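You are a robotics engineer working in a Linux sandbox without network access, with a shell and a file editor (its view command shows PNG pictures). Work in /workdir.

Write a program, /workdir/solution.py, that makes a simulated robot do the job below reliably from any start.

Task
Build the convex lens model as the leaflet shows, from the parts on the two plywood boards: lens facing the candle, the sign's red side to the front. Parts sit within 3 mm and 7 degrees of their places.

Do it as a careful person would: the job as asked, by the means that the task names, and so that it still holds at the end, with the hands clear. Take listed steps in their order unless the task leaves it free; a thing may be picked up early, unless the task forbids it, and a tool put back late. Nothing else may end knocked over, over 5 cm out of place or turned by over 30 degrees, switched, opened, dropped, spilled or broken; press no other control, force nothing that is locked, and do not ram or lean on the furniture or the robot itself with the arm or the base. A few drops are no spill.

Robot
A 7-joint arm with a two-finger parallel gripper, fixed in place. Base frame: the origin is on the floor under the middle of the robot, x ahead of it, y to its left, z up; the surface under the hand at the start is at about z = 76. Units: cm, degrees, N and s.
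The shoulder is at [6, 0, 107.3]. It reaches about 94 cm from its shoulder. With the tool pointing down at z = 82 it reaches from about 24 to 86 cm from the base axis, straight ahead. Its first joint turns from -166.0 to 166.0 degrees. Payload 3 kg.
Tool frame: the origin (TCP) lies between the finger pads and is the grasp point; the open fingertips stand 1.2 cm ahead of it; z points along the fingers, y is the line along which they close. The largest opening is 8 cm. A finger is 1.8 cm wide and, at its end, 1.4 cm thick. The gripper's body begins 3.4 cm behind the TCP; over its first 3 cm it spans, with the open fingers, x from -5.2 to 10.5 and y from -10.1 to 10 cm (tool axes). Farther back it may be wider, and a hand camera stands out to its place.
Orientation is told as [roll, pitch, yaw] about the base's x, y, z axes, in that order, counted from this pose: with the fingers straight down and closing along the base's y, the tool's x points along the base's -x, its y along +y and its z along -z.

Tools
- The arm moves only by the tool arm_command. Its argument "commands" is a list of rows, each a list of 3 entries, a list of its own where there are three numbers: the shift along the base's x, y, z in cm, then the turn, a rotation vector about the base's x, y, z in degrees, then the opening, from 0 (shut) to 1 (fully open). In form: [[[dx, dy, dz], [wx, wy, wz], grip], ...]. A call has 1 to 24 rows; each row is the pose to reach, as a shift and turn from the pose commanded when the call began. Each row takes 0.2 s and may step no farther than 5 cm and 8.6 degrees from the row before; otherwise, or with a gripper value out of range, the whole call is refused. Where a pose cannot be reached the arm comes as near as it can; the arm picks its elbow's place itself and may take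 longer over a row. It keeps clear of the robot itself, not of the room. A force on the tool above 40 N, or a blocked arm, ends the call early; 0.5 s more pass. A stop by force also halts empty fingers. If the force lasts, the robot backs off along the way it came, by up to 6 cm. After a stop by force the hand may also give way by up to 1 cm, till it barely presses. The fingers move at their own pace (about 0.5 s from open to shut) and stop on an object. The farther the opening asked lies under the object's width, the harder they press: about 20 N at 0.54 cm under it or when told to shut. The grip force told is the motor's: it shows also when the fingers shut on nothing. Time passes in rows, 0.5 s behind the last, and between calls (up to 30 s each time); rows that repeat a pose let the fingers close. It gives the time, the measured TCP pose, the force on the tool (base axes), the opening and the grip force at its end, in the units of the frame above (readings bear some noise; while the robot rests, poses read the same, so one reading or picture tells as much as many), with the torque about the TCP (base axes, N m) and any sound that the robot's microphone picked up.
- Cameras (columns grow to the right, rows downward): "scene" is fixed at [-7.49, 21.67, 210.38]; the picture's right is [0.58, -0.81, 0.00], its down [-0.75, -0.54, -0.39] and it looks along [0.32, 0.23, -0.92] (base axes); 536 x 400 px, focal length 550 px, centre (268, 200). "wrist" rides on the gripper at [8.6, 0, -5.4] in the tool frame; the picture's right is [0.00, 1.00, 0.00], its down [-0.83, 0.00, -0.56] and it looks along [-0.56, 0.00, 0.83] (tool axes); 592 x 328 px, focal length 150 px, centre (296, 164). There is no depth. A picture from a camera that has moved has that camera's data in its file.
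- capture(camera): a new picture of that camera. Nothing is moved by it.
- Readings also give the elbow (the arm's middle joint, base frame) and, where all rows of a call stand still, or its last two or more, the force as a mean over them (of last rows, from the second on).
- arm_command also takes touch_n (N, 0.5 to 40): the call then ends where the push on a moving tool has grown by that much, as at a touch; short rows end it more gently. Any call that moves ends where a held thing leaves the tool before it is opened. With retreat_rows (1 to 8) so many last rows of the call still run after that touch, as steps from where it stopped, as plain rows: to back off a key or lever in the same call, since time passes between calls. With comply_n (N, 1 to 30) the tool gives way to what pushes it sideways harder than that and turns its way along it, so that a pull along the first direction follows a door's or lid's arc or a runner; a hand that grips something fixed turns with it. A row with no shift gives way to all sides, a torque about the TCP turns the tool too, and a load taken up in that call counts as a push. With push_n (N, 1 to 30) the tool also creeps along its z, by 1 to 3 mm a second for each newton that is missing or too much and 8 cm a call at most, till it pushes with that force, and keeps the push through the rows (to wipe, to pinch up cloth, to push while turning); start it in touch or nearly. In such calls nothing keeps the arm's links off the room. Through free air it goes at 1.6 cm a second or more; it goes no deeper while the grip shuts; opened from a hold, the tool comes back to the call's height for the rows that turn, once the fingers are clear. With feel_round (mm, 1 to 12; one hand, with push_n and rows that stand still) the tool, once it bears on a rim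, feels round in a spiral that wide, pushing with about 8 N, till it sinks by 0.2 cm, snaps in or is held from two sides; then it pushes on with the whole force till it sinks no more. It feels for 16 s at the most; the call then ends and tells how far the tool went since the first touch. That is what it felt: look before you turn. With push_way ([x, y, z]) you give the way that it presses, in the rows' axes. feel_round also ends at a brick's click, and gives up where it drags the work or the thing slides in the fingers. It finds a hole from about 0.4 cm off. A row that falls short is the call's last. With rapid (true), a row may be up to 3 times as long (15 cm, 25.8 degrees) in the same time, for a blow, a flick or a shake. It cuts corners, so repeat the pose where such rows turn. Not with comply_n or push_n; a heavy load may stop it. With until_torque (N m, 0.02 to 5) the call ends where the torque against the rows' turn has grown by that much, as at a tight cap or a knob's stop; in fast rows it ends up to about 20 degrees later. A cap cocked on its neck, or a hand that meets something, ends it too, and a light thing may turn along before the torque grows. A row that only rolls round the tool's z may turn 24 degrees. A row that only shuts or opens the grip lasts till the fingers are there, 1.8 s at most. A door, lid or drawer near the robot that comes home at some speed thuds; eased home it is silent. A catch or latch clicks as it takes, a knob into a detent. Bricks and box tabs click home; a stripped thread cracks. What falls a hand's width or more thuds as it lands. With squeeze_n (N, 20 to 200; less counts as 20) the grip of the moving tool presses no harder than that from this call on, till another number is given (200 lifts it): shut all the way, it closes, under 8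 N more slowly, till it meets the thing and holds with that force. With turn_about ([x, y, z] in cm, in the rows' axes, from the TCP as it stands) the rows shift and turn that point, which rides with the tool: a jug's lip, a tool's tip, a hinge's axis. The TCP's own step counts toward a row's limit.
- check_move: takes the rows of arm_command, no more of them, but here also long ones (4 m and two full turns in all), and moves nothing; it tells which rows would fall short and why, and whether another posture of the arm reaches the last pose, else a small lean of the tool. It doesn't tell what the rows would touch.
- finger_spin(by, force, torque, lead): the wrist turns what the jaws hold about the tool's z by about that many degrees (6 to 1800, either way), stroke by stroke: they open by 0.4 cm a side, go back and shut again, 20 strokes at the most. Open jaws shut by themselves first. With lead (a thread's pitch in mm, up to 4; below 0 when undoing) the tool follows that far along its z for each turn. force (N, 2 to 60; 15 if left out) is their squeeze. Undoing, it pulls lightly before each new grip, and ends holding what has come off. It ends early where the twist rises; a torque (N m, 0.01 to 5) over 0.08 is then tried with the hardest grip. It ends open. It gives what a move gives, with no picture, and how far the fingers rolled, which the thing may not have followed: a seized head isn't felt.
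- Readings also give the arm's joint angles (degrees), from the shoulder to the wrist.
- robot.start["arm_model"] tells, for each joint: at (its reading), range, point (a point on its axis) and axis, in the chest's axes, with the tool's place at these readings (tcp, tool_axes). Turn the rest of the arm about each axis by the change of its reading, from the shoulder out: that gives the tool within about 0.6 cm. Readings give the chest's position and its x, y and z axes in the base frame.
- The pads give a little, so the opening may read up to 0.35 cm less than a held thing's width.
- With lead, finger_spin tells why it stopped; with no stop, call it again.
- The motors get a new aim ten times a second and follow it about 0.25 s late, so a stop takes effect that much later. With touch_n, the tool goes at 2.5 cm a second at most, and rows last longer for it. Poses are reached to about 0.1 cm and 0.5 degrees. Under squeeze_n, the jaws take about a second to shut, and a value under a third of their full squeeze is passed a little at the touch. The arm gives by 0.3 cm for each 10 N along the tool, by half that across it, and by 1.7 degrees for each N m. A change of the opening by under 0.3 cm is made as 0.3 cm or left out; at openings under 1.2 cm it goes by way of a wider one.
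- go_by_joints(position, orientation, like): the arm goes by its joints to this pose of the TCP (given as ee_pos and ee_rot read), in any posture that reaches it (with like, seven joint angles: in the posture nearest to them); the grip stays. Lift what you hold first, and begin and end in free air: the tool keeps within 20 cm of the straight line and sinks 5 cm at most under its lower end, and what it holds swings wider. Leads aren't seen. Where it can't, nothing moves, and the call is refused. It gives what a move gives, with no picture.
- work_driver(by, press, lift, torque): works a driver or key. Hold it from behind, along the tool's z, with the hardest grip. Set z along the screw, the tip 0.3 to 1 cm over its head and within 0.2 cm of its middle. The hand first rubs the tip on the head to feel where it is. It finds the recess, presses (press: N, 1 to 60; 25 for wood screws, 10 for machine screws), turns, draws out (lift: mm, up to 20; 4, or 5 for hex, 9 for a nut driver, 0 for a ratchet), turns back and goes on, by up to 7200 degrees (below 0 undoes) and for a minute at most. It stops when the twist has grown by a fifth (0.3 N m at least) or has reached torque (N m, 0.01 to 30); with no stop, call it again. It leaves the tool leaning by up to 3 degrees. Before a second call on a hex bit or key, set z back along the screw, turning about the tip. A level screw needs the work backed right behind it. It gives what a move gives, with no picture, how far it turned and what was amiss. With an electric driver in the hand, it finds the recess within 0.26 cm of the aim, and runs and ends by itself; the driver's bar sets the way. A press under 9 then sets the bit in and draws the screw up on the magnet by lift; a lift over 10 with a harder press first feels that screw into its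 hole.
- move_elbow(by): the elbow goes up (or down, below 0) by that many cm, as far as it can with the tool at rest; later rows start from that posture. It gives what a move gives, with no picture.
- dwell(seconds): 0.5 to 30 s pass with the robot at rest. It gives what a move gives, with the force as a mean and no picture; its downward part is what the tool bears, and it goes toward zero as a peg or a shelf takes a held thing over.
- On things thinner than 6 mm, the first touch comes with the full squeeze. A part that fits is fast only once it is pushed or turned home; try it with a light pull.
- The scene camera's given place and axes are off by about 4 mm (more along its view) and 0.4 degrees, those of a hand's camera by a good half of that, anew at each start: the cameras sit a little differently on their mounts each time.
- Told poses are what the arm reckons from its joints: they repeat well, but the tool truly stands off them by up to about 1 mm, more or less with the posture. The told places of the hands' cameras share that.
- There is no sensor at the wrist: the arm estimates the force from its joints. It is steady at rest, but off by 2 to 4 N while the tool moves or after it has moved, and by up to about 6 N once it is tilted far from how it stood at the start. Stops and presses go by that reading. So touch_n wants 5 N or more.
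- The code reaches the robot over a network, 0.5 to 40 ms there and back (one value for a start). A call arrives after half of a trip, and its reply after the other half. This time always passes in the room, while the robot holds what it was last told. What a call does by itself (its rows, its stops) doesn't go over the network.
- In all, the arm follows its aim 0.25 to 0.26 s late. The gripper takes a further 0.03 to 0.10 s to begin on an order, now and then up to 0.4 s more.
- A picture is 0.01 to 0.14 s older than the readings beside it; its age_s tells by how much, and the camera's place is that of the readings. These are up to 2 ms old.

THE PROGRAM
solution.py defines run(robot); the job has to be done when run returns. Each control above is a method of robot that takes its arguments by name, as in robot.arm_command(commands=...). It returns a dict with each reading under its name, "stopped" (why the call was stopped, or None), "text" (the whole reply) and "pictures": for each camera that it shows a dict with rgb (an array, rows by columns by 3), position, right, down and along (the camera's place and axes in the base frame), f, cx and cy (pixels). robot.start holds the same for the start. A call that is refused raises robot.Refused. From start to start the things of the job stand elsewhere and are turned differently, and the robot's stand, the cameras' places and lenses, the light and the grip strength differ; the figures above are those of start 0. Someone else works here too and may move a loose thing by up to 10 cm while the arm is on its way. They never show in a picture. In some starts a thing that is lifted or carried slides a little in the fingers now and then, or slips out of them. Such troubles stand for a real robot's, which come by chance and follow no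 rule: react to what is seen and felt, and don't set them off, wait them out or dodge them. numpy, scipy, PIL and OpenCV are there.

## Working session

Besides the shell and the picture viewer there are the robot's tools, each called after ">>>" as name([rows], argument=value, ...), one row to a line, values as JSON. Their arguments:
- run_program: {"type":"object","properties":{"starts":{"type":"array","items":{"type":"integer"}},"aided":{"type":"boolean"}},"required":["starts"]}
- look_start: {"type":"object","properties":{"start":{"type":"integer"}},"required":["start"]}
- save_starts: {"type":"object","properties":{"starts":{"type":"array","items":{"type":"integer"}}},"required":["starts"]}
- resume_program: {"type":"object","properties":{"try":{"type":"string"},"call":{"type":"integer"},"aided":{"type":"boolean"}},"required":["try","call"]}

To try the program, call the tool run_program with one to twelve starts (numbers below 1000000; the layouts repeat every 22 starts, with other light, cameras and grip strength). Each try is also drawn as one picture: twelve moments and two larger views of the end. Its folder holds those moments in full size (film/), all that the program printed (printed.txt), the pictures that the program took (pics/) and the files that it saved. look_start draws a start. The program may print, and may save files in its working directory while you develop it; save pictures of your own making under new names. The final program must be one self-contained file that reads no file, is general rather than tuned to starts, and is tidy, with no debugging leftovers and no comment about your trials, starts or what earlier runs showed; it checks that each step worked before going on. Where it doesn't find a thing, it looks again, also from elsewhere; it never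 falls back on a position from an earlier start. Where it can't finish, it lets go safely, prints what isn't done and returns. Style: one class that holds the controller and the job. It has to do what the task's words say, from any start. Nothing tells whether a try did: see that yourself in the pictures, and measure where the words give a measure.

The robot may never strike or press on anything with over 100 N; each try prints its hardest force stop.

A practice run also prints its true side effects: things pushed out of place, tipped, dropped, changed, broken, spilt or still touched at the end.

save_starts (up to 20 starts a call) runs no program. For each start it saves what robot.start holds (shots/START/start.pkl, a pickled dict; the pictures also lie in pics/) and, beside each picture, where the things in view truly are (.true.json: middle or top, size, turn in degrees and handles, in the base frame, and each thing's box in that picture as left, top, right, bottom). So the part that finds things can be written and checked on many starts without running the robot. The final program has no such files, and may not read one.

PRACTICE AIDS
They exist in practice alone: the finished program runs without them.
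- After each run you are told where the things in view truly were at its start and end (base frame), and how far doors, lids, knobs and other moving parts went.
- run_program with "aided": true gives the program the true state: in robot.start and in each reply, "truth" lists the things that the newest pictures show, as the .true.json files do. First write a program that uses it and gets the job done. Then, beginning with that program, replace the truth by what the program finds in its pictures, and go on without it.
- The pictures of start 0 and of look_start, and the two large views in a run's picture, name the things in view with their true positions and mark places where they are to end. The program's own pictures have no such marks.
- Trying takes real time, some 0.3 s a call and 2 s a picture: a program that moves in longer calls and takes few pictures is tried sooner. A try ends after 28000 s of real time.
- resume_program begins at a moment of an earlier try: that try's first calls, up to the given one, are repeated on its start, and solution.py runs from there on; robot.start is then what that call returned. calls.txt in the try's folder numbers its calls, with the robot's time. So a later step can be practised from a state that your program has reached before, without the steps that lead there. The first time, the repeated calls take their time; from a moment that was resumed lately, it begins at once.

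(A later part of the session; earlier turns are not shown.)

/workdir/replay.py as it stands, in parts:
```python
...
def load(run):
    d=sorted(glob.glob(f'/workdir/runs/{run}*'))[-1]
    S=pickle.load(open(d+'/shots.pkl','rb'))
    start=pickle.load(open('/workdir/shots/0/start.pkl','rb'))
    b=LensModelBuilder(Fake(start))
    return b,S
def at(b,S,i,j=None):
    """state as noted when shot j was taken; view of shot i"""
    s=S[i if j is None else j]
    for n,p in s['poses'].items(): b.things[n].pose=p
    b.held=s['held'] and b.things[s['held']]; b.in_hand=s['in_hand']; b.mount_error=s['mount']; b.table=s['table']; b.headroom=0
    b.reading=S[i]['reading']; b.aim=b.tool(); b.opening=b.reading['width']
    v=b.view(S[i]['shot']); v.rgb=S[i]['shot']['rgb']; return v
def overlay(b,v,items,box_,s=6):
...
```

```bash
cd /workdir; cat src/g_handle.py; cat replay.py; cat brief.sh; cat exp.py
```

```text
    # ------------------------------------------------------------------ choosing grips

    @staticmethod
    def width(thing, grips):
        """How wide a part is between the pads."""
        if thing.kind == "cup":
            return np.full(grips.shape[:-2], CUP_WIDTH)
        return np.ptp(grips[..., :3, 1] @ thing.shape.corners.T, axis=-1)

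    def effort(self, thing, poses, grips):
        """What it costs to take or leave a part at these poses by these grips: infinite where there is no room."""
        size = (poses @ grips).shape[:-2]
        tools = (poses @ grips).reshape(-1, 4, 4)
        openings = np.broadcast_to(self.width(thing, grips) + SPARE_OPENING, size).ravel()
        slant = angle_between(tools[:, :3, 2], -Z)
        costs = np.where((slant < 62) & (np.abs(tools[:, 2, 1]) < .45), slant / 90, np.inf)
        obstacles = self.obstacles([thing])
        for lift, back in ((0, 0), (SINKING[thing.kind] + 1.5, 0), (0, STANDOFF / 2), (0, STANDOFF)):
            left = np.flatnonzero(np.isfinite(costs))
            for some in np.array_split(left, len(left) // 5000 + 1):
                at = shift(0, 0, lift) @ tools[some] @ shift(0, 0, -back)
                gaps = self.clearance(at, openings[some], obstacles, .5)
                costs[some] += self.posture(at).strain / 4 + np.where(gaps > 0, .5 - gaps, np.inf)
        return costs.reshape(size)

    def efforts(self, thing, poses):
        """For each pose of a part and each of its grips: the least effort, and which twin of the pose gives it."""
        costs = self.effort(thing, (poses[:, None] @ thing.shape.twins)[:, :, None], GRIPS[thing.kind].poses)
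        return costs.min(1) + GRIPS[thing.kind].costs, costs.argmin(1)

    def rough_grip(self, thing):
        """A grip that isn't square to the part, for getting it out of a tight place; None if there is none."""
        tools = chain(shift(thing.pose[:3, 3]), turn(Z, np.arange(0, 360, 6.)), turn(Y, np.arange(-45, 46, 5.)),
                      turn(X, np.arange(-15, 16, 5.)), DOWN, shift([-.5, 0, .5], 0, [[-.7], [-1.2]]))
        grips = invert(thing.pose) @ tools
        askew = angle_between(grips[:, None, :3, 1], GRIPS[thing.kind].closings).min(1)
        grips, askew = grips[askew < 40], askew[askew < 40]
        costs = self.effort(thing, thing.pose, grips) + askew / 15
        return grips[costs.argmin()] if np.isfinite(costs.min()) else None

    def waystations(self, thing):
        """Poses in which a part can be set down clear of all else: upright, or lying as it does now."""
        places = np.concatenate([carry(self.things[name].pose, [(x, y, 0) for x, y in spots]) for name, spots in SPOTS.items()])
        stances = thing.shape.stances
        likeness = chain(stances, thing.shape.twins)[:, 2, :3] @ thing.pose[2, :3]
        turns = chain(turn(Z, np.arange(0, 360, 30.)), stances[sorted({0, 1, likeness.argmax() // len(thing.shape.twins)})])
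        turns = turns[self.distinct(thing.shape, turns, np.zeros(len(turns)), len(turns), .2)]
        poses = self.rest(thing, chain(shift(places), turns))
        others = self.obstacles([thing] + [self.things[name] for name in SUPPORTS])[1:]
        return poses[box_gaps(carry_boxes(poses, thing.shape.boxes), others, 2).min(-1) > 1.5]

    def plan(self, thing, shunned=None):
        """The next grip on a part and, if no one grip can take it to its place, where to set it down first.

        With places to shun, the part is set down far from them in any case. Gives None if there is no way.
        """
        grips = GRIPS[thing.kind]
        if len(thing.shape.twins) > 4:
            up = thing.pose[2, :3]
            thing.pose = thing.pose @ turn(Z, np.degrees(np.arctan2(up[1], up[0])))
        (take, leave), (twins, _) = self.efforts(thing, np.stack([thing.pose, self.goal(thing)]))

        def grip(index):
            return thing.shape.twins[twins[index]] @ grips.poses[index]

        direct = take + leave if shunned is None else np.full(1, np.inf)
        if direct.min() < 4 or thing.name not in LOOSE:
            return (grip(direct.argmin()), None) if np.isfinite(direct.min()) else None

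        # A part may be set down a little askew, and tips onto its face as the fingers open.
        stations = self.waystations(thing)
        there, station_twins = self.efforts(thing, stations)
        skews = np.arange(-TIPPING[thing.kind], TIPPING[thing.kind] + 1)
        index = np.arange(len(take))[:, None]
        beside = np.clip(index + skews, 0, len(take) - 1)
        arrivals = there[:, beside] + np.where((index + skews) // grips.slants == index // grips.slants,
                                               np.abs(skews) / (1 + skews.max()), np.inf)
        arrive = arrivals.min(-1)
        onward = (there + leave).min(1)
        onward = np.minimum(onward, REGRIP + (there + (arrive + onward[:, None]).min(0)).min(1))
        if shunned is not None:
            near = np.linalg.norm(stations[:, None, :2, 3] - shunned[:, :2], axis=-1).min(1) < ELBOW_ROOM
            onward = np.where(near, np.inf, np.minimum(onward, 10 + there.min(1)))
        total = take + arrive + onward[:, None] + REGRIP
        if direct.min() < total.min():
            return grip(direct.argmin()), None
        if np.isinf(total.min()):
            rough = self.rough_grip(thing) if np.isfinite(onward.min()) else None
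            station = None if rough is None else self.parking(thing, rough, stations, onward)
            return None if station is None else (rough, station)
        station, first = np.unravel_index(total.argmin(), total.shape)
        level = beside[first, arrivals[station, first].argmin()]
        tool = stations[station] @ thing.shape.twins[station_twins[station, level]] @ grips.poses[level]
        return grip(first), self.rest(thing, tool @ invert(grip(first)))

    def parking(self, thing, grip, stations, costs=0):
        """The best pose among these stations in which to leave a part that is held by this grip; None if none does."""
        poses = stations[:, None] @ thing.shape.twins
        costs = (self.effort(thing, poses, grip) + np.reshape(costs, (-1, 1))
                 + angle_between(poses[..., 2, :3], thing.pose[2, :3]) / 10)
        return poses.reshape(-1, 4, 4)[costs.argmin()] if np.isfinite(costs.min()) else None

    def hindrance(self, thing):
        """The loose part that keeps the hand from this part or from its place."""
        others = [self.things[name] for name in LOOSE if name != thing.name and not self.things[name].seated]
        for other in sorted(others, key=lambda t: np.linalg.norm(t.pose[:3, 3] - thing.pose[:3, 3])):
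            noted, other.pose = other.pose, None
            way = self.plan(thing)
            other.pose = noted
            if way:
                return other
        raise RuntimeError(f"no grip takes the {thing.name} to its place")

    # ------------------------------------------------------------------ handling parts

    def creep(self, goal, step=.4, force=10):
        """Moves straight and slowly. Tells why it stopped early, if it did."""
        return self.command(self.line(self.aim, goal, step, 2), hold=2, touch_n=force)

    def settle(self, goal):
        """Creeps to a pose and corrects what the arm falls short of it."""
        aim = goal
        for _ in range(3):
            if self.creep(aim):
                return
            miss = goal[:3, 3] - self.tool()[:3, 3]
            if np.linalg.norm(miss[:2]) < .035:
                return
            aim = shift(.8 * miss) @ aim

    def squared(self, thing, in_hand, pivot):
        """A part's pose in the hand, turned about a point till the part lies flat against the pads."""
        ways = GRIPS[thing.kind].closings @ in_hand[:3, :3].T
        way = ways[ways[:, 1].argmax()]
        return shift(pivot) @ turn(unit(np.cross(way, Y)), angle_between(way, Y)) @ shift(-pivot) @ in_hand

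    def pick(self, thing, grip):
        self.opening = self.width(thing, grip) + SPARE_OPENING
        self.travel(thing.pose @ grip @ shift(0, 0, -STANDOFF))
        play = PROPPED_PLAY if self.lean(thing.shape, thing.pose) > 8 or thing.name not in LOOSE else LEVEL_PLAY
        noted, views = thing.pose, [self.look()]
        if self.keep_track(views, thing) or not self.measure(thing, views, play):
            raise RuntimeError(f"things have moved round the {thing.name}")
        tool = thing.pose @ grip
        self.follow(self.line(self.aim, tool @ shift(0, 0, -STANDOFF)))
        met = self.creep(tool)
        thing.pose = noted
        if met or not self.measure(thing, views + [self.look()], play):
            self.draw_back()
            raise RuntimeError(f"the fingers didn't get round the {thing.name}")
        self.held, in_hand = thing, invert(self.tool()) @ thing.pose
        self.gripped = self.squared(thing, in_hand, in_hand[:3, 3] * Y)
        self.gripped[1, 3] = 0
        self.in_hand = self.gripped
        self.command(self.aim[None], hold=4, squeeze_n=SQUEEZE)
        self.command(self.aim[None], hold=2)
        width = self.width(thing, invert(self.in_hand))
        if not self.holding() or not .85 * width - .1 < self.reading["width"] < width + .25:
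            self.release()
            raise RuntimeError(f"the fingers didn't close on the {thing.name} as they should")
        self.opening, thing.slotted, thing.seated = self.reading["width"], False, False
        if self.creep(shift(0, 0, SINKING[thing.kind] + 1.5) @ self.aim, .3, 15):
            raise RuntimeError(f"the {thing.name} didn't come up")
        self.measure_held(self.look())

    def holding(self):
        return self.reading["width"] > .1 and self.reading["grasp_force"] > 1.5

    def draw_back(self):
        self.creep(self.aim @ shift(0, 0, -STANDOFF))

    def release(self):
        """Opens a little and draws the fingers back."""
        thing, self.held = self.held, None
        thing.pose = self.tool() @ self.in_hand
        self.opening = max(self.reading["width"], self.width(thing, invert(self.in_hand))) + SPARE_OPENING
        self.command(self.aim[None], hold=5)
        self.draw_back()

    def measure_held(self, view):
        """Corrects the pose of the held part in the hand."""
        thing, tool = self.held, self.tool()
        if not self.holding():
            raise RuntimeError(f"the {thing.name} slipped out")
        sights = self.sights(thing, [view])
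        pose = self.fit(thing.shape.marks, tool @ self.gripped, sights, HELD_PLAY, tool[:3, :3], .3)
        if self.agreement(thing, pose, sights) < LEAST_SEEN.get(thing.kind, SURE):
            raise RuntimeError(f"the {thing.name} isn't in the hand as it should be")
        corners = carry(pose, thing.shape.corners)
        foot = corners[corners[:, 2] < corners[:, 2].min() + 1].mean(0)
        self.in_hand = self.squared(thing, invert(tool) @ pose, carry(invert(tool), [foot])[0])

    def lower(self, tool):
        """Lowers the held part till it bears. Gives how far above the aimed-at pose it stays."""
        way = tool[2, 3] - self.tool()[2, 3] - OVERSHOOT
        self.creep(shift(0, 0, way) @ self.aim, .1, PRESS)
        return self.tool()[2, 3] - tool[2, 3]

    def ease(self):
        """Takes the arm's push off a part that bears on something."""
        self.command((shift(0, 0, max(self.tool()[2, 3] - self.aim[2, 3], 0)) @ self.aim)[None], hold=1)

    def wedge(self):
        """Turns the held screen a little, till it bears on opposite walls of its two slots and so can't lean."""
        seated, middle = self.aim, (self.aim @ self.in_hand)[:3, 3]
        turned = shift(middle) @ turn(Z, self.random.choice((-WEDGING, WEDGING))) @ shift(-middle) @ seated
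        self.creep(shift(0, 0, .2) @ seated, .1)
        self.command(self.line(self.aim, shift(0, 0, .2) @ turned, 1, .5), hold=2)
        self.creep(turned, .1)

    def set_down(self, thing, pose):
        self.travel(shift(0, 0, 1.5) @ pose @ invert(self.in_hand))
        self.measure_held(self.look())
        self.lower(self.rest(thing, self.tool() @ self.in_hand) @ invert(self.in_hand))
        self.ease()
        self.release()

    def goal(self, thing):
        """Where a part goes, given how the parts that hold it have come to stand."""
        holders = [self.things[name] for name in HOLDERS.get(thing.name, ())]
        offsets = [holder.pose[:3, 3] - (self.base.pose @ holder.place)[:3, 3] for holder in holders if holder.seated]
        return shift(np.mean(offsets or [np.zeros(3)], 0) * (1, 1, 0)) @ self.base.pose @ thing.place

    def insert(self, thing, support):
        """Sets the held part into its place on the base, or back into its slot on a board."""
        def goal():
            return self.goal(thing) if support is self.base else support.pose @ STORED[thing.name][1]

        def tool(height):
            return shift(0, 0, height) @ goal() @ twin @ invert(self.in_hand)

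        def sight():
            view = self.look()
            self.measure_held(view)
            if not self.measure(support, [view], BASE_PLAY):
                raise RuntimeError(f"the {support.name} isn't where it was")
            for name in HOLDERS.get(thing.name, ()):
                self.measure(self.things[name], [view], MOUNTED_PLAY)

        sinking = SINKING[thing.kind]
        twin = thing.shape.twins[self.effort(thing, goal() @ thing.shape.twins, invert(self.in_hand)).argmin()]
        self.travel(tool(sinking + 1.5))
        sight()
        self.creep(tool(sinking + .5))
        for nudge in NUDGES:
            sight()
            self.settle(shift(support.pose[:3, :2] @ nudge) @ tool(sinking + .2))
            if self.lower(tool(0)) < .4 * sinking:
                self.ease()
                if thing.kind == "screen" and support is self.base:
                    self.wedge()
                self.release()
                thing.seated, thing.slotted = support is self.base, support is not self.base
                return
            self.creep(shift(0, 0, .5) @ self.tool())
        raise RuntimeError(f"the {thing.name} doesn't go into its place")

    def misplacement(self, thing):
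        """How far a part is noted to be from its place, in cm and degrees."""
        errors = invert(thing.place) @ invert(self.base.pose) @ thing.pose @ thing.shape.twins
        if len(thing.shape.twins) > 4:
            return np.linalg.norm(errors[0, :3, 3]), angle_between(errors[:, :3, 2], Z).min()
        return np.linalg.norm(errors[0, :3, 3]), np.linalg.norm(turn_between(np.eye(4), errors), axis=-1).min()

    def inspect(self, thing):
        """Looks from several sides at a part that was set in. Tells whether it sits well."""
        views = [self.look()]
        for _ in range(2):
            views.append(self.look_closely(thing, views))
        self.measure(self.base, views, BASE_PLAY)
        if not self.measure(thing, views, INSPECTED_PLAY, .5):
            return False
        distance, angle = self.misplacement(thing)
        return distance < WELL_SEATED.get(thing.kind, .27) and angle < 5

    def recover(self):
        """Frees the hand after a mishap: notes where a lost part fell, or puts a held one down."""
        thing = self.held
        if thing is None:
            return
        self.command(self.aim[None], hold=3)
        thing.pose = self.tool() @ self.in_hand
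        if not self.holding():
            self.held, thing.pose = None, self.rest(thing, thing.pose)
            self.scout(thing, thing.pose[:3, 3])
        elif thing.name in STORED:
            self.insert(thing, self.things[STORED[thing.name][0]])
        else:
            station = self.parking(thing, invert(self.in_hand), self.waystations(thing))
            if station is None:
                raise RuntimeError(f"there is no room to put the {thing.name} down")
            self.set_down(thing, station)

    def advance(self, thing):
        """Takes a part one grip nearer to its place, or moves what is in its way. Tells whether it is in."""
        self.find(thing)
        moved, way = thing, self.plan(thing)
        if way is None:
            moved = self.hindrance(thing)
            self.find(moved)
            way = self.plan(moved, np.stack([thing.pose, self.goal(thing)])[:, :3, 3])
        if way is None:
            raise RuntimeError(f"the {moved.name} is in the way")
        grip, station = way
        self.pick(moved, grip)
        if station is not None:
            self.set_down(moved, station)
            return False
        self.insert(thing, self.base)
        thing.seated = self.inspect(thing)
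        return thing.seated

    def install(self, thing):
        for _ in range(ATTEMPTS):
            try:
                if self.advance(thing):
                    return
            except RuntimeError as trouble:
                self.report(trouble)
                self.recover()
        raise RuntimeError(f"the {thing.name} isn't in its place")

    def report(self, trouble):
        print(trouble)

    def build(self):
        self.survey()
        for name in PARTS:
            self.install(self.things[name])


def run(robot):
    LensModelBuilder(robot).build()
from devview import *
import glob,sys
def load(run):
    d=sorted(glob.glob(f'/workdir/runs/{run}*'))[-1]
    S=pickle.load(open(d+'/shots.pkl','rb'))
    start=pickle.load(open('/workdir/shots/0/start.pkl','rb'))
    b=LensModelBuilder(Fake(start))
    return b,S
def at(b,S,i,j=None):
    """state as noted when shot j was taken; view of shot i"""
    s=S[i if j is None else j]
    for n,p in s['poses'].items(): b.things[n].pose=p
    b.held=s['held'] and b.things[s['held']]; b.in_hand=s['in_hand']; b.mount_error=s['mount']; b.table=s['table']; b.headroom=0
    b.reading=S[i]['reading']; b.aim=b.tool(); b.opening=b.reading['width']
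    v=b.view(S[i]['shot']); v.rgb=S[i]['shot']['rgb']; return v
def overlay(b,v,items,box_,s=6):
    x0,y0,x1,y1=box_
    im=cv2.resize(v.rgb[y0:y1,x0:x1,::-1],None,fx=s,fy=s,interpolation=cv2.INTER_CUBIC)
    im=(255*(im/255.)**.6).astype(np.uint8)
    for (t,pose),col in zip(items,[(255,0,255),(0,255,255),(0,255,0),(255,255,0)]):
        depth=b.sights(t,[v])[0][1]; rows=t.shape.marks
        q=in_sight(v,depth,(invert(b.camera(v))@pose)[None],rows[rows[:,KIND]>WHITE])
        for u,w in (q.pixels-(x0,y0))*s: cv2.circle(im,(int(u),int(w)),1,col,-1)
    return im
#!/bin/bash
for d in runs/$1_*; do echo "== $d"; grep -E "TROUBLE|INSPECT .* False|NOT DONE|left the|Error|PLAN.*(none|station \[)" $d/log.txt | cut -c1-140 | head -${2:-14}; echo "lowers: $(grep -c LOWER $d/log.txt)"; done
import sys; sys.path.insert(0,'/workdir')
from dev import *
def restore(robot,run,i):
    import glob
    S=pickle.load(open(sorted(glob.glob(f'/workdir/runs/{run}*'))[-1]+'/shots.pkl','rb')); s=S[i]
    class F: start=pickle.load(open('/workdir/shots/0/start.pkl','rb'))
    b=Dev(F); b.robot=robot; b.reading=robot.start if 'ee_pos' in robot.start else s['reading']
    for n,p in s['poses'].items(): b.things[n].pose=b.things[n].last_seen=p
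    b.held=s['held'] and b.things[s['held']]; b.in_hand=s['in_hand']; b.mount_error=s['mount']; b.table=s['table']; b.headroom=0
    b.aim=b.tool(); b.opening=b.reading['width']
    return b
def run(robot):
    b=restore(robot,'015_start5',37); t=b.held; b.held=None
    nominal=b.base.pose@t.place
    def cmd(rows,**k):
        r=robot.arm_command(commands=rows,**k); b.reading=r; return r
    def see(tag):
        v=b.look(); S=b.sights(t,[v])
        c=nominal@shift(0,0,-5.75)@turn(X,np.arange(-5,5.1,.5))@shift(0,0,5.75)
        c=c[b.score(t.shape.marks,c,S,.03)[0].argmax()]
        p=b.fit(t.shape.marks,c,S,(.15,.15,.05,2,.2,1),nominal[:3,:3],.15)
        q=invert(nominal)@p
        print(tag,'w',b.reading['width'],'lean',np.degrees(q[1,2]).round(1),'mid',(q[1,3]*10).round(1),'foot',(carry(q,[(0,0,-5.75)])[0,1]*10).round(1),'yaw',heading(q).round(1),'ag',b.agreement(t,p,S).round(2),'tool',((invert(nominal)@b.tool())[1,3]*10).round(1))
    def grip(w,n=5): cmd([[[0,0,0],[0,0,0],w/8]]*n)
    c=(b.base.pose@t.place)[:3,3]; T0=b.tool()
    for angle in (-2.3,2.3):
        b.held=t; b.aim=b.tool()
        b.creep(shift(0,0,.2)@T0,.1)
        goal=shift(c)@turn(Z,angle)@shift(-c)@T0
        b.command(b.line(b.aim,shift(0,0,.2)@goal,1,.5),hold=2)
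        b.creep(goal,.1); b.held=None
        see(f'twist {angle}'); print(b.reading['wrist_torque'],b.reading['force'])
        grip(1.5); see('open'); b.reading=robot.dwell(seconds=20); see('dwell')
        here=b.aim; b.opening=1.5; b.draw_back(); see('back'); b.reading=robot.dwell(seconds=30); see('dwell')
        if angle<0: b.creep(here); grip(0)
    pickle.dump(b.shots,open('shots.pkl','wb'))
```

View /workdir/start0/pics/000_scene.png

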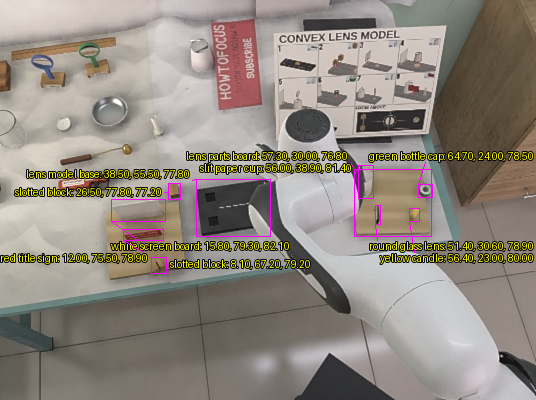

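```bash
cd /workdir; ls runs | tail -12; for d in runs/022_*; do echo $d; grep calib $d/log.txt; done; cat devtruth.py devview.py; ls runs/022_start2; sed -n 1,40p runs/022_start2/log.txt | cut -c1-170
```

```text
016_start5
017_start5
018_start5
019_start5
020_start5
021_start5
022_start0
022_start1
022_start2
022_start3
022_start4
022_start9
runs/022_start0
36 calib d[0.3 0.3 2.6]mm r[-0.  -0.1 -0.3] [38.61 55.53 78.43] h-44.9 t0.2 0.83
runs/022_start1
37 calib d[-0.5  0.  -0.5]mm r[ 0.1 -0.1  0.1] [29.59 45.79 78.48] h-48.1 t0.1 0.88
runs/022_start2
39 calib d[-1.3  1.1  2.2]mm r[ 0.1  0.  -0. ] [36.07 62.27 78.82] h-42.5 t0.0 0.83
runs/022_start3
39 calib d[-0.5 -1.8 -3.8]mm r[ 0.1 -0.   0.1] [35.03 51.13 78.25] h-32.3 t0.1 0.81
runs/022_start4
39 calib d[0.4 0.6 0.1]mm r[ 0.   0.1 -0.1] [42.64 50.63 78.55] h-40.9 t0.1 0.81
runs/022_start9
37 calib d[ 1.6 -0.  -0.4]mm r[ 0.2 -0.   0.1] [42.24 53.43 78.32] h-45.7 t0.3 0.83
from main import *
import json,pickle
def truth_of(start):
    seen={}
    for c in ('scene','wrist'):
        for t in json.load(open(f'/workdir/shots/{start%22}/pics/000_{c}.true.json'))['things']: seen[(t['name'],tuple(t['centre']))]=t
    return list(seen.values())
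def layout_of(things):
    b=[t for t in things if t['name']=='lens model base'][0]
    return int(np.argmin([np.linalg.norm(np.subtract([t for t in truth_of(s) if t['name']=='lens model base'][0]['centre'],b['centre'])) for s in range(22)]))
def rough(things):
    P={}
    for t in things:
        n=t['name'];p=shift(np.array(t['centre'],float))@turn(Z,t['yaw'])
        if n=='lens model base':P['base']=p@shift(0,0,.6)
        elif n=='slotted block':P['second block' if 'first block' in P else 'first block']=p
        elif n=='white screen board':P['screen']=p
        elif n=='red title sign':P['sign']=p;P['screen board']=p@invert(STORED['sign'][1])
        elif n=='slit paper cup':P['cup']=p@shift(0,0,-3.8)
        elif n=='round glass lens':P['lens']=p@turn(X,90);P['lens board']=p@turn(Z,90)@shift(4,4.3,-1.3)
        elif n=='green bottle cap':P['cap']=p
        elif n=='yellow candle':P['candle']=p
        elif n=='lens model leaflet':P['leaflet']=p@shift(0,-9.65,-12.5)
    return P
from devtruth import *
from geo import tile
import time
np.set_printoptions(precision=2,suppress=True,linewidth=200)
class Fake:
    def __init__(s,start): s.start=start
def builder(s):
    P,log=pickle.load(open(f'/workdir/runs/010_start{s}/log.pkl','rb'))
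    b=LensModelBuilder(Fake(log[0][1])); V=[]
    for n,r,c in log:
        b.reading=r
        v=make_view(c,None if n=='scene' else carry_boxes(b.tool(),b.hand_boxes(8)[:8])); v.name=n; v.rgb=c['rgb']; V.append(v)
    return b,P,V
def draw(b,view,rows,pose,depth=None,s=3,pad=10,size=None):
    if depth is None: depth=np.full((400,400),1e3)
    q=in_sight(view,depth,(invert(b.camera(view))@pose)[None],rows[rows[:,KIND]>WHITE]); uv=q.pixels
    if not len(uv): return np.zeros((10,10,3),np.uint8)
    a=np.clip(uv.min(0)-pad,0,None).astype(int);e=(uv.max(0)+pad).astype(int)
    if size: s=size/max(e-a)
    im=cv2.resize(view.rgb[a[1]:e[1],a[0]:e[0],::-1],None,fx=s,fy=s,interpolation=cv2.INTER_CUBIC)
    for u,v in (uv-a)*s: cv2.circle(im,(int(u),int(v)),1,(255,0,255),-1)
    return im
def err(p,q): return np.r_[(p[:3,3]-q[:3,3]),(heading(p)-heading(q)+180)%360-180]
ALL=(0,1,3,4,6,7,8,11,12,15,17,20)
def prepared(s,show=False):
    b,P,V=builder(s);T=b.things
    for n in FIXTURES: T[n].pose=P[n]
    S=b.sights(T['base'],V[10:13]+V[2:4])
    for k in range(2): T['base'].pose=b.fit(T['base'].shape.marks,T['base'].pose,S,[2,2,.3,.1,.1,5],reach=.8,calibrate=True)
    if show: print(s,'mount',b.mount_error[:3,3],turn_between(np.eye(4),b.mount_error),'base',err(T['base'].pose,P['base']),b.score(T['base'].shape.marks,T['base'].pose[None],S[:3],.03).ravel())
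    for n,vs in (('screen board',V[13:15]),('lens board',V[4:6])):
        T[n].pose=b.fit(T[n].shape.marks,P[n],b.sights(T[n],vs),RESTING_PLAY,reach=.8)
        if show: print('   ',n,err(T[n].pose,P[n]),end='')
    if show: print()
    for n,(h,p) in STORED.items(): T[n].pose=T[h].pose@p
    return b,P,V
def tilt(p): return angle_between(p[:3,2],Z)
def fs(f,k=2): return ' '.join(f"({x.got:.2f}/{x.most:.2f} t{tilt(x.pose):.0f})" for x in f[:k])
calls.txt
film
film.png
log.txt
pics
printed.txt
shots.pkl
solution.py
truths.pkl
0  locate base [0] 50 [36.72 62.74 78.41] h-42.4 t0.0 ['1.21/1.92', '1.03/1.82']
11  locate base [1, 2] 8 [35.94 62.41 78.46] h-42.5 t0.0 ['3.82/5.29', '2.44/5.36']
11  locate screen board [1, 2] 52 [10.16 78.89 77.71] h-45.2 t0.0 ['2.14/4.03', '1.21/3.87']
11  locate lens board [1, 2] 52 [57.77 38.31 77.7 ] h-50.1 t0.1 ['1.26/3.26', '0.51/3.25']
11  locate leaflet [1, 2] 52 [60.72 58.69 78.33] h-51.8 t0.0 ['1.60/3.78', '0.09/3.68']
39 calib d[-1.3  1.1  2.2]mm r[ 0.1  0.  -0. ] [36.07 62.27 78.82] h-42.5 t0.0 0.83
47  measure lens board [7, 8] True 0.48 d[-4.  1.  0.]mm r[-0.  -0.   0.3]
47  locate cup [7, 8] 21 [58.31 43.9  78.04] h40.5 t0.0 ['1.00/1.29', '0.10/0.96']
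47  locate cap [7, 8] 21 [51.26 32.56 78.93] h8.1 t0.0 ['0.92/1.21', '0.76/0.90']
70  measure screen board [9, 10] True 0.84 d[2.9 1.4 0.5]mm r[ 0.1 -0.   0. ]
70  locate first block [9, 10] 21 [-3.19 82.89 77.63] h-79.7 t90.0 ['1.54/2.58', '1.54/3.24']
70  locate second block [9, 10] 21 [ 9.05 72.44 79.66] h135.1 t0.0 ['1.54/3.24', '1.06/2.53']
86  locate first block [11] 12 [-3.21 82.9  77.65] h-43.8 t90.0 ['1.05/1.20', '0.82/1.44']
91  locate first block [11, 12] 2.5 [-3.24 82.84 77.66] h-67.0 t90.0 ['2.14/2.75', '1.64/2.75']
91 PLAN first block [-3.24 82.84 77.66] h-67.0 t90.0 tool tilt 20.0 grip [-1.   0.  -0.4] station [ 2.7  78.82 79.75] h30.0 t110.0
102  measure first block [13] False 0.21 d[0. 0. 0.]mm r[0. 0. 0.]
102  picked w 3.61 0.0
102 TROUBLE things have moved round the first block
106  locate first block [14] 12 [-3.2  82.89 77.65] h-31.8 t90.0 ['1.05/1.20', '0.84/1.44']
111  locate first block [14, 15] 2.5 [-3.22 82.84 77.67] h-43.9 t90.0 ['2.14/2.75', '1.66/2.75']
111 PLAN first block [-3.22 82.84 77.67] h-43.9 t90.0 tool tilt 20.0 grip [-1.   0.  -0.4] station [ 2.7  78.82 79.75] h30.0 t110.0
122  measure first block [16] False 0.19 d[0. 0. 0.]mm r[0. 0. 0.]
122  picked w 3.61 0.0
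122 TROUBLE things have moved round the first block
126  locate first block [17] 12 [-3.21 82.91 77.66] h-47.8 t90.0 ['1.04/1.20', '0.80/1.44']
131  locate first block [17, 18] 2.5 [-3.24 82.86 77.67] h-42.0 t90.0 ['1.96/2.74', '1.49/2.74']
131 PLAN first block [-3.24 82.86 77.67] h-42.0 t90.0 tool tilt 20.0 grip [-1.   0.  -0.4] station [ 2.7  78.82 79.75] h30.0 t110.0
142  measure first block [19] False 0.22 d[0. 0. 0.]mm r[0. 0. 0.]
142  picked w 3.61 0.1
142 TROUBLE things have moved round the first block
147  locate first block [20] 12 [-3.22 82.9  77.65] h-19.1 t90.0 ['1.03/1.20', '0.81/1.44']
152  locate first block [20, 21] 2.5 [-3.23 82.85 77.69] h-44.5 t90.0 ['1.92/2.74', '1.43/2.74']
152 PLAN first block [-3.23 82.85 77.69] h-44.5 t90.0 tool tilt 20.0 grip [-1.   0.  -0.4] station [ 2.7  78.82 79.75] h30.0 t110.0
162  measure first block [22] False 0.22 d[0. 0. 0.]mm r[0. 0. 0.]
162  picked w 3.61 0.0
162 TROUBLE things have moved round the first block
167  locate first block [23] 12 [-3.21 82.89 77.65] h-17.5 t90.0 ['1.01/1.20', '0.79/1.44']
172  locate first block [23, 24] 2.5 [-3.24 82.83 77.66] h-76.8 t90.0 ['2.09/2.75', '1.58/2.75']
172 PLAN first block [-3.24 82.83 77.66] h-76.8 t90.0 tool tilt 20.0 grip [-1.   0.  -0.4] station [ 2.7  78.82 79.75] h30.0 t110.0
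182  measure first block [25] False 0.22 d[0. 0. 0.]mm r[0. 0. 0.]
```

```bash
cd /workdir; grep -nE "PLAN|measure|TROUBLE" runs/022_start4/log.txt | sed -n 1,30p | cut -c1-170; cat > t9.py <<'E'
from replay import *
b,S=load('022_start2'); v=at(b,S,13); t=b.things['first block']
a=overlay(b,v,[(t,t.pose)],(196,90,396,250),3)
cv2.imwrite('v/a.png',a)
E
python t9.py
```

```text
7:47  measure lens board [7, 8] True 0.55 d[-1.5  0.9  0.4]mm r[ 0.  -0.   0.3]
10:72  measure screen board [9, 10] True 0.80 d[-1.1 -0.1  0.6]mm r[ 0.1 -0.1 -0. ]
15:91 PLAN first block [12.54 72.85 79.42] h126.3 t0.0 tool tilt 0.0 grip [0.  0.  1.1] station None
16:99  measure first block [13] True 0.73 d[ 0.1 -0.5 -0. ]mm r[ 0.  -0.   0.6]
17:103  measure first block [13, 14] True 0.73 d[ 0.1 -0.2  0.2]mm r[-0.  -0.   1.1]
23:113  measure base [16] True 0.79 d[0.2 0.3 0.3]mm r[-0.1  0.  -0.1]
26:115  measure base [17] True 0.73 d[ 0.1 -0.4 -0. ]mm r[-0. -0. -0.]
29:134  measure base [18, 19, 20] True 0.96 d[0.  0.1 0.1]mm r[ 0.1  0.  -0. ]
30:134  measure first block [18, 19, 20] True 0.76 d[-0.2  0.4  0.3]mm r[1.  0.3 0. ]
34:147 PLAN second block [17.56 76.43 79.36] h115.8 t0.0 tool tilt 20.0 grip [0.  0.4 1.2] station None
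35:152  measure second block [23] False -0.07 d[0. 0. 0.]mm r[0. 0. 0.]
37:152 TROUBLE things have moved round the second block
40:162 PLAN second block [17.56 76.44 79.41] h116.2 t0.0 tool tilt 20.0 grip [0.  0.4 1.2] station None
41:166  measure second block [26] False -0.03 d[0. 0. 0.]mm r[0. 0. 0.]
43:166 TROUBLE things have moved round the second block
46:176 PLAN second block [17.55 76.42 79.39] h116.1 t0.0 tool tilt 20.0 grip [0.  0.4 1.2] station None
47:179  measure second block [29] False 0.05 d[0. 0. 0.]mm r[0. 0. 0.]
49:179 TROUBLE things have moved round the second block
52:189 PLAN second block [17.55 76.44 79.4 ] h115.9 t0.0 tool tilt 20.0 grip [0.  0.4 1.2] station None
53:192  measure second block [32] False -0.04 d[0. 0. 0.]mm r[0. 0. 0.]
55:192 TROUBLE things have moved round the second block
58:202 PLAN second block [17.56 76.46 79.4 ] h116.0 t0.0 tool tilt 20.0 grip [0.  0.4 1.2] station None
59:206  measure second block [35] False -0.11 d[0. 0. 0.]mm r[0. 0. 0.]
61:206 TROUBLE things have moved round the second block
64:215 PLAN second block [17.56 76.45 79.43] h115.8 t0.0 tool tilt 20.0 grip [0.  0.4 1.2] station None
65:219  measure second block [38] False 0.05 d[0. 0. 0.]mm r[0. 0. 0.]
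67:219 TROUBLE things have moved round the second block
70:228 PLAN second block [17.56 76.45 79.43] h116.1 t0.0 tool tilt 20.0 grip [0.  0.4 1.2] station None
71:232  measure second block [41] False -0.05 d[0. 0. 0.]mm r[0. 0. 0.]
73:232 TROUBLE things have moved round the second block
```

View /workdir/v/a.png

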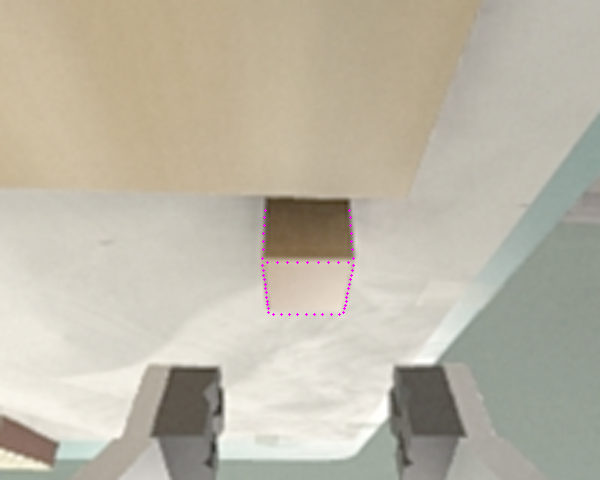

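```bash
cd /workdir; cat > t9.py <<'E'
from replay import *
b,S=load('022_start4'); v=at(b,S,23); t=b.things['second block']
a=overlay(b,v,[(t,t.pose)],(196,90,396,250),3)
b,S=load('022_start1')
import re
L=open('runs/022_start1/log.txt').read().splitlines()
for l in L:
    if 'screen' in l and 'board' not in l: print(l[:150])
cv2.imwrite('v/a.png',a)
E
python t9.py | head -40
```

```text
470  measure screen [70, 71] True -0.03 d[0.8 0.8 0.1]mm r[ 0.2  0.1 -0.4]
470 PLAN screen [11.5  72.15 82.24] h-66.0 t1.8 tool tilt 2.0 grip [0.  0.  4.6] station None
475  measure screen [72] True 0.23 d[-0.3 -0.1  0. ]mm r[-0.3 -0.1 -0. ]
482 TROUBLE the fingers didn't get round the screen
488  measure screen [73, 74] True -0.03 d[-0.2  0.8  0.1]mm r[ 0.1 -0.1 -0. ]
488 PLAN screen [11.57 72.21 82.25] h-66.1 t1.8 tool tilt 2.0 grip [0.  0.  4.6] station None
492  measure screen [75] True 0.22 d[-0.2 -0.1  0. ]mm r[-0.1  0.  -0.6]
499 TROUBLE the fingers didn't get round the screen
505  measure screen [76, 77] True -0.01 d[ 0.2  0.7 -0.1]mm r[-0.1 -0.1 -0. ]
505 PLAN screen [11.63 72.23 82.26] h-66.2 t1.7 tool tilt 2.0 grip [0.  0.  4.6] station None
510  measure screen [78] True 0.18 d[-0.2 -0.2  0. ]mm r[ 0.2 -0.1 -1. ]
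516 TROUBLE the fingers didn't get round the screen
522  measure screen [79, 80] True -0.02 d[ 0.1  0.3 -0. ]mm r[-0.3  0.2 -0.1]
522 PLAN screen [11.66 72.25 82.25] h-66.3 t1.4 tool tilt 1.0 grip [0.  0.  4.6] station None
527  measure screen [81] True 0.02 d[-0.1 -0.3 -0. ]mm r[ 0.1 -0.2 -0.4]
534 TROUBLE the fingers didn't get round the screen
540  measure screen [82, 83] True -0.03 d[0.  0.4 0.2]mm r[-0.7  0.2 -0.1]
540 PLAN screen [11.7  72.26 82.25] h-66.4 t0.7 tool tilt 1.0 grip [0.  0.  4.6] station None
544  measure screen [84] True -0.02 d[-0.  -0.1  0. ]mm r[-0.4  0.  -0.6]
551 TROUBLE the fingers didn't get round the screen
557  measure screen [85, 86] True 0.24 d[0.3 0.9 0.5]mm r[-1.3  0.5  0.2]
557 PLAN screen [11.78 72.32 82.3 ] h-66.2 t0.8 tool tilt 1.0 grip [0.  0.  4.6] station None
562  measure screen [87] True 0.19 d[ 0.2  0.6 -0. ]mm r[ 0.1 -0.3 -1.4]
566  measure screen [87, 88] True 0.53 d[ 0.4  0.8 -0. ]mm r[ 0.4 -0.2 -2. ]
606  measure screen [92, 93, 94] True 0.82 d[-0.2 -0.6 -1.1]mm r[-0.1 -0.1  1.8]
606 INSPECT screen True [0.12 0.39] [-0.06  0.    0.1 ]
```

View /workdir/v/a.png

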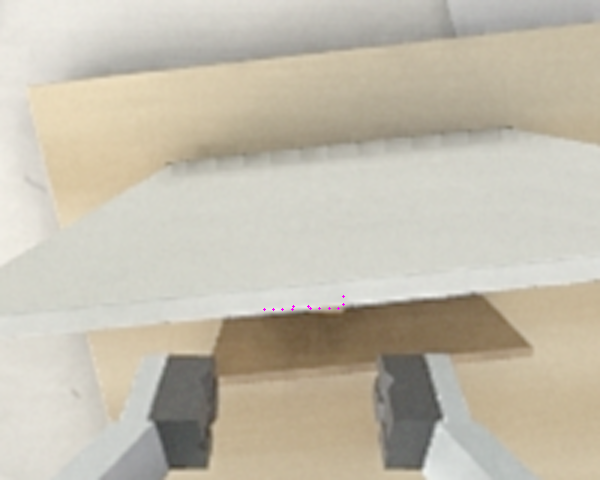

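```bash
cd /workdir; cat > t9.py <<'E'
from replay import *
b,S=load('022_start1'); t=b.things['screen']
ims=[]
for i in (70,71,72):
    v=at(b,S,i,72)
    ims.append(overlay(b,v,[(t,t.pose)],(150,20,450,300),2))
cv2.imwrite('v/a.png',np.hstack(ims))
T=pickle.load(open('runs/022_start1/truths.pkl','rb'))
last=None
for i,(c,tr) in enumerate(T):
    for x in tr or []:
        if x['name']=='white screen board' and x['centre']!=last: print(i,c,x['centre'],x['yaw']); last=x['centre']
E
python t9.py | head -40
```

```text
1 7.0 [11.2, 72.0, 82.1] -66.0
12 90.8 [11.0, 71.9, 82.1] -66.0
18 144.1 [11.7, 72.2, 82.1] -66.0
19 156.2 [11.9, 72.4, 82.1] -66.0
73 483.5 [11.9, 72.3, 82.1] -66.0
89 572.4 [11.8, 72.3, 85.2] -67.0
90 578.4 [19.5, 57.0, 87.8] 42.0
91 580.2 [19.6, 57.0, 86.8] 42.0
92 597.2 [19.6, 57.0, 84.8] 41.0
102 660.4 [19.7, 57.0, 84.8] 41.0
```

View /workdir/v/a.png

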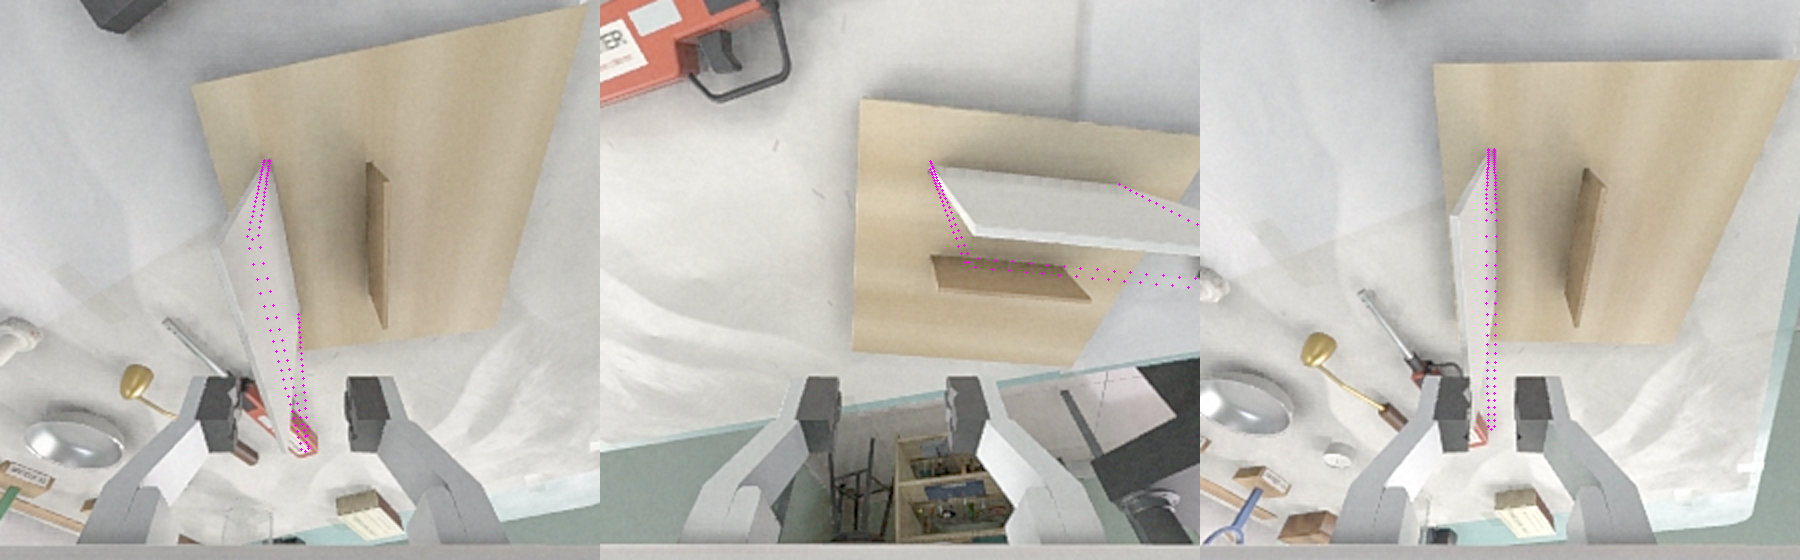

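```bash
cd /workdir; for s in 0 1; do n=$(grep -n "PLAN cup" runs/022_start$s/log.txt | tail -1 | cut -d: -f1); sed -n "$n,$((n+42))p" runs/022_start$s/log.txt | cut -c1-160; echo; done
```

```text
492 PLAN cup [56.04 38.96 77.7 ] h43.8 t0.1 tool tilt 0.0 grip [0. 0. 7.] station None
500  measure cup [79] True 0.86 d[0.5 0.2 0.1]mm r[-0.   0.  -0.3]
504  measure cup [79, 80] True 0.68 d[ 0.5 -0.1  0.4]mm r[-0.1  0.  -0.1]
510    true in hand [ 0.08 -0.05  3.31] noted [0.03 0.   6.92]
510  held [81] 0.52 d[ 0.2 -0.3  0.2]mm r[0.  0.1 0. ] y -0.03 w 4.96
510  picked w 4.96 5.2
514    true in hand [0.1  0.03 3.27] noted [ 0.05 -0.03  6.94]
514  held [82] 0.52 d[-0.  -0.2 -0. ]mm r[-0.  -0.1  0. ] y -0.02 w 4.96
514  measure base [82] True 0.75 d[ 0.1  0.1 -0.7]mm r[ 0. -0. -0.]
515    true in hand [ 0.08 -0.    3.3 ] noted [ 0.03 -0.02  6.92]
515  held [83] 0.54 d[ 0.1 -0.2  0.2]mm r[0. 0. 0.] y -0.02 w 4.96
515  measure base [83] True 0.73 d[ 0.2  0.2 -0.1]mm r[ 0. -0.  0.]
520    STOP stopped in row 15: touch;'s line, as far alon [0.7, -0.3, -0.4] None w 5.1
520  LOWER from d[ 0.1 -0.1 13.1]mm r[0.2 0.  0.1] -> d[-0.3  0.4  2.9]mm r[0.1 0.  0.1] left 0.29 F [0.8 1.1 0. ]
534  measure base [84, 85, 86] True 0.95 d[-0.9 -0.8  0.5]mm r[0.  0.1 0. ]
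534  measure cup [84, 85, 86] True 0.65 d[ 0.6  0.  -1.5]mm r[-0.4 -0.   0.4]
534 INSPECT cup True [0.15 0.51] [0.02 0.05 0.14]
539  measure lens board [87] True 0.79 d[ 0.  -0.3  0.2]mm r[-0.   0.  -0.1]
543  measure lens board [87, 88] True 0.95 d[-0.2  0.   0.2]mm r[-0.1 -0.  -0. ]
543  measure lens [87, 88] True 0.58 d[-0.4 -0.3  0. ]mm r[ 0.   0.1 -0.1]
543 PLAN lens [51.45 30.64 79.  ] h-53.1 t90.2 tool tilt 45.0 grip [ 0.8 -0.8 -0. ] station None
546  measure lens [89] True 0.79 d[-0.1  0.   0. ]mm r[-0.  -0.   0.3]
551  measure lens [89, 90] True 0.92 d[0.1 0.  0. ]mm r[-0.1 -0.5  0. ]
557    true in hand [-0.02  0.    1.24] noted [-0.   0.   1.1]
557  held [91] 0.80 d[0.  0.4 0. ]mm r[-0. -0.  0.] y 0.04 w 0.64
557  picked w 0.64 20.2
561    true in hand [-0.05 -0.02  1.19] noted [-0.    0.04  1.1 ]
561  held [92] 0.83 d[ 0.  -0.7 -0. ]mm r[ 0.  0. -0.] y -0.07 w 0.64
561  measure base [92] True 0.80 d[ 0.7  0.8 -0.8]mm r[ 0. -0.  0.]
561  measure cup [92] True 0.87 d[-0.4 -1.5  0.4]mm r[-0.7 -0.2 -0. ]
563    true in hand [ 0.01 -0.01  1.19] noted [-0.   -0.07  1.1 ]
563  held [93] 0.62 d[-0.   0.5 -0. ]mm r[ 0. -0.  0.] y 0.05 w 0.64
563  measure base [93] True 0.76 d[ 0.5  0.2 -0. ]mm r[ 0.  -0.  -0.1]
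563  measure cup [93] True 0.86 d[-0.6 -0.4  0.6]mm r[ 0.   0.1 -0.1]
569  LOWER from d[-0.1 -0.3 15. ]mm r[-0.1  0.1  0.1] -> d[-0.3 -0.2 -0.6]mm r[-0.1  0.1  0.1] left -0.06 F [-0.7  2.2  4.7]
582  measure base [94, 95, 96] True 0.91 d[-0.9 -1.   0.6]mm r[ 0.  -0.   0.1]
582  measure lens [94, 95, 96] True 0.77 d[ 0.9  0.7 -0.1]mm r[ 0.   1.8 -1.3]
582 INSPECT lens True [0.08 2.29] [ 0.02 -0.07  0.03]
587  locate cap [97] 12 [64.78 24.06 78.58] h12.8 t0.0 ['0.75/1.08', '0.26/0.90']
592  locate cap [97, 98] 2.5 [64.79 24.08 78.56] h-12.0 t0.0 ['1.50/2.20', '-0.05/2.38']
592 PLAN cap [64.79 24.08 78.56] h147.2 t0.0 tool tilt 0.0 grip [0.  0.  1.3] station None
598  measure cap [99] True 0.79 d[-0.3  0.1  0. ]mm r[ 0.   0.  -0.1]
602  measure cap [99, 100] True 0.77 d[-0.1  0.1 -0.2]mm r[-0.   0.  -0.1]

620 PLAN cup [59.74 17.92 77.48] h17.3 t23.0 tool tilt 23.0 grip [0. 0. 7.] station None
625  measure cup [97] True 0.93 d[ 0.8 -0.   0. ]mm r[-0.1  0.   0.3]
630  measure cup [97, 98] True 0.80 d[ 0.9 -0.   0.1]mm r[-0.  -0.2  0.2]
636    true in hand [-0.1   0.02  3.36] noted [0.02 0.   6.98]
636  held [99] 0.44 d[0.1 0.4 0.3]mm r[ 0.  -0.2  0. ] y 0.04 w 4.85
636  picked w 4.85 7.0
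648    true in hand [-0.07  0.02  3.37] noted [0.03 0.04 7.01]
648  held [100] 0.46 d[-0.2  0.4 -0.1]mm r[ 0.   0.1 -0. ] y 0.04 w 4.85
648  measure base [100] True 0.89 d[-0.7 -0.4 -0.4]mm r[ 0.  -0.1  0.1]
649    true in hand [-0.06  0.01  3.43] noted [-0.    0.04  6.97]
649  held [101] 0.46 d[-0.3  0.1 -0.1]mm r[0.  0.1 0. ] y 0.01 w 4.82
649  measure base [101] True 0.89 d[0.4 0.1 0. ]mm r[ 0. -0.  0.]
655    STOP stopped in row 17: touch;'s line, as far alon [0.3, -0.1, 1.2] None w 5.3
655  LOWER from d[ 0.   0.2 13.2]mm r[ 0.2  0.2 -0.2] -> d[0.  0.  1.8]mm r[ 0.1 -0.   0.2] left 0.18 F [-1.3  0.1  0. ]
671  measure base [102, 103, 104] True 0.95 d[-0.1  0.2  0.3]mm r[-0.  0.  0.]
671  measure cup [102, 103, 104] True 0.85 d[-0.3 -1.  -1.2]mm r[ 0.5 -0.1  0.1]
671 INSPECT cup True [0.09 0.64] [-0.02 -0.07  0.06]
676  measure lens board [105] True 0.85 d[ 0.1 -0.3 -0.2]mm r[-0.  -0.  -0.1]
680  measure lens board [105, 106] True 0.91 d[-0.  -0.1  0.2]mm r[-0. -0.  0.]
680  measure lens [105, 106] True 0.64 d[-0.5 -0.4 -0. ]mm r[ 0.  -0.2 -0.1]
680 PLAN lens [45.26 23.45 79.03] h134.9 t89.7 tool tilt 45.0 grip [ 0.8 -0.8 -0. ] station None
683  measure lens [107] True 0.85 d[ 0.2  0.  -0. ]mm r[-0.   0.1  0.2]
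687  measure lens [107, 108] True 0.86 d[0.1 0.  0. ]mm r[-0.   0.1  0.6]
694    true in hand [-0.13  0.04  1.2 ] noted [0.02 0.   1.1 ]
694  held [109] 0.71 d[ 0.   0.7 -0. ]mm r[0. 0. 0.] y 0.07 w 0.62
694  picked w 0.62 21.4
706    true in hand [-0.15  0.03  1.13] noted [0.02 0.07 1.1 ]
706  held [110] 0.71 d[ 0.   0.3 -0. ]mm r[ 0. -0.  0.] y 0.03 w 0.62
706  measure base [110] True 0.91 d[-0.2 -0.3 -0.5]mm r[ 0.  -0.  -0.1]
706  measure cup [110] True 0.93 d[-0.2  0.6 -0. ]mm r[ 0.4 -0.1  0.2]
708    true in hand [-0.08  0.04  1.19] noted [0.02 0.03 1.1 ]
708  held [111] 0.77 d[-0.  -0.5 -0. ]mm r[ 0. -0. -0.] y -0.05 w 0.62
708  measure base [111] True 0.90 d[ 0.1 -0.3 -0. ]mm r[ 0. -0.  0.]
708  measure cup [111] True 0.92 d[-0.2  0.2  0.4]mm r[ 0.1  0.1 -0.5]
716  LOWER from d[-0.2  0.1 14.9]mm r[-0.1 -0.1 -0.2] -> d[-0.6  0.4 -1.4]mm r[-0.1 -0.2 -0.2] left -0.14 F [ 1.7 -2.1  3.5]
732  measure base [112, 113, 114] True 0.92 d[-0.   0.7  0.4]mm r[-0.   0.1 -0. ]
732  measure lens [112, 113, 114] True 0.76 d[ 0.8 -1.   1. ]mm r[-0.   1.4  0.9]
732 INSPECT lens True [0.09 1.48] [-0.05 -0.05  0.05]
737  locate cap [115] 12 [48.4  19.82 78.57] h1.3 t0.0 ['0.80/1.08', '0.20/1.19']
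742  locate cap [115, 116] 2.5 [48.4  19.85 78.56] h20.6 t0.0 ['1.67/2.20', '0.04/2.38']
742 PLAN cap [48.4  19.85 78.56] h-37.3 t0.0 tool tilt 0.0 grip [0.  0.  1.4] station None
746  measure cap [117] True 0.82 d[-0.3  0.1  0. ]mm r[-0.  0. -0.]
751  measure cap [117, 118] True 0.72 d[-0.4  0.  -0.2]mm r[-0.  -0.  -0.1]
```

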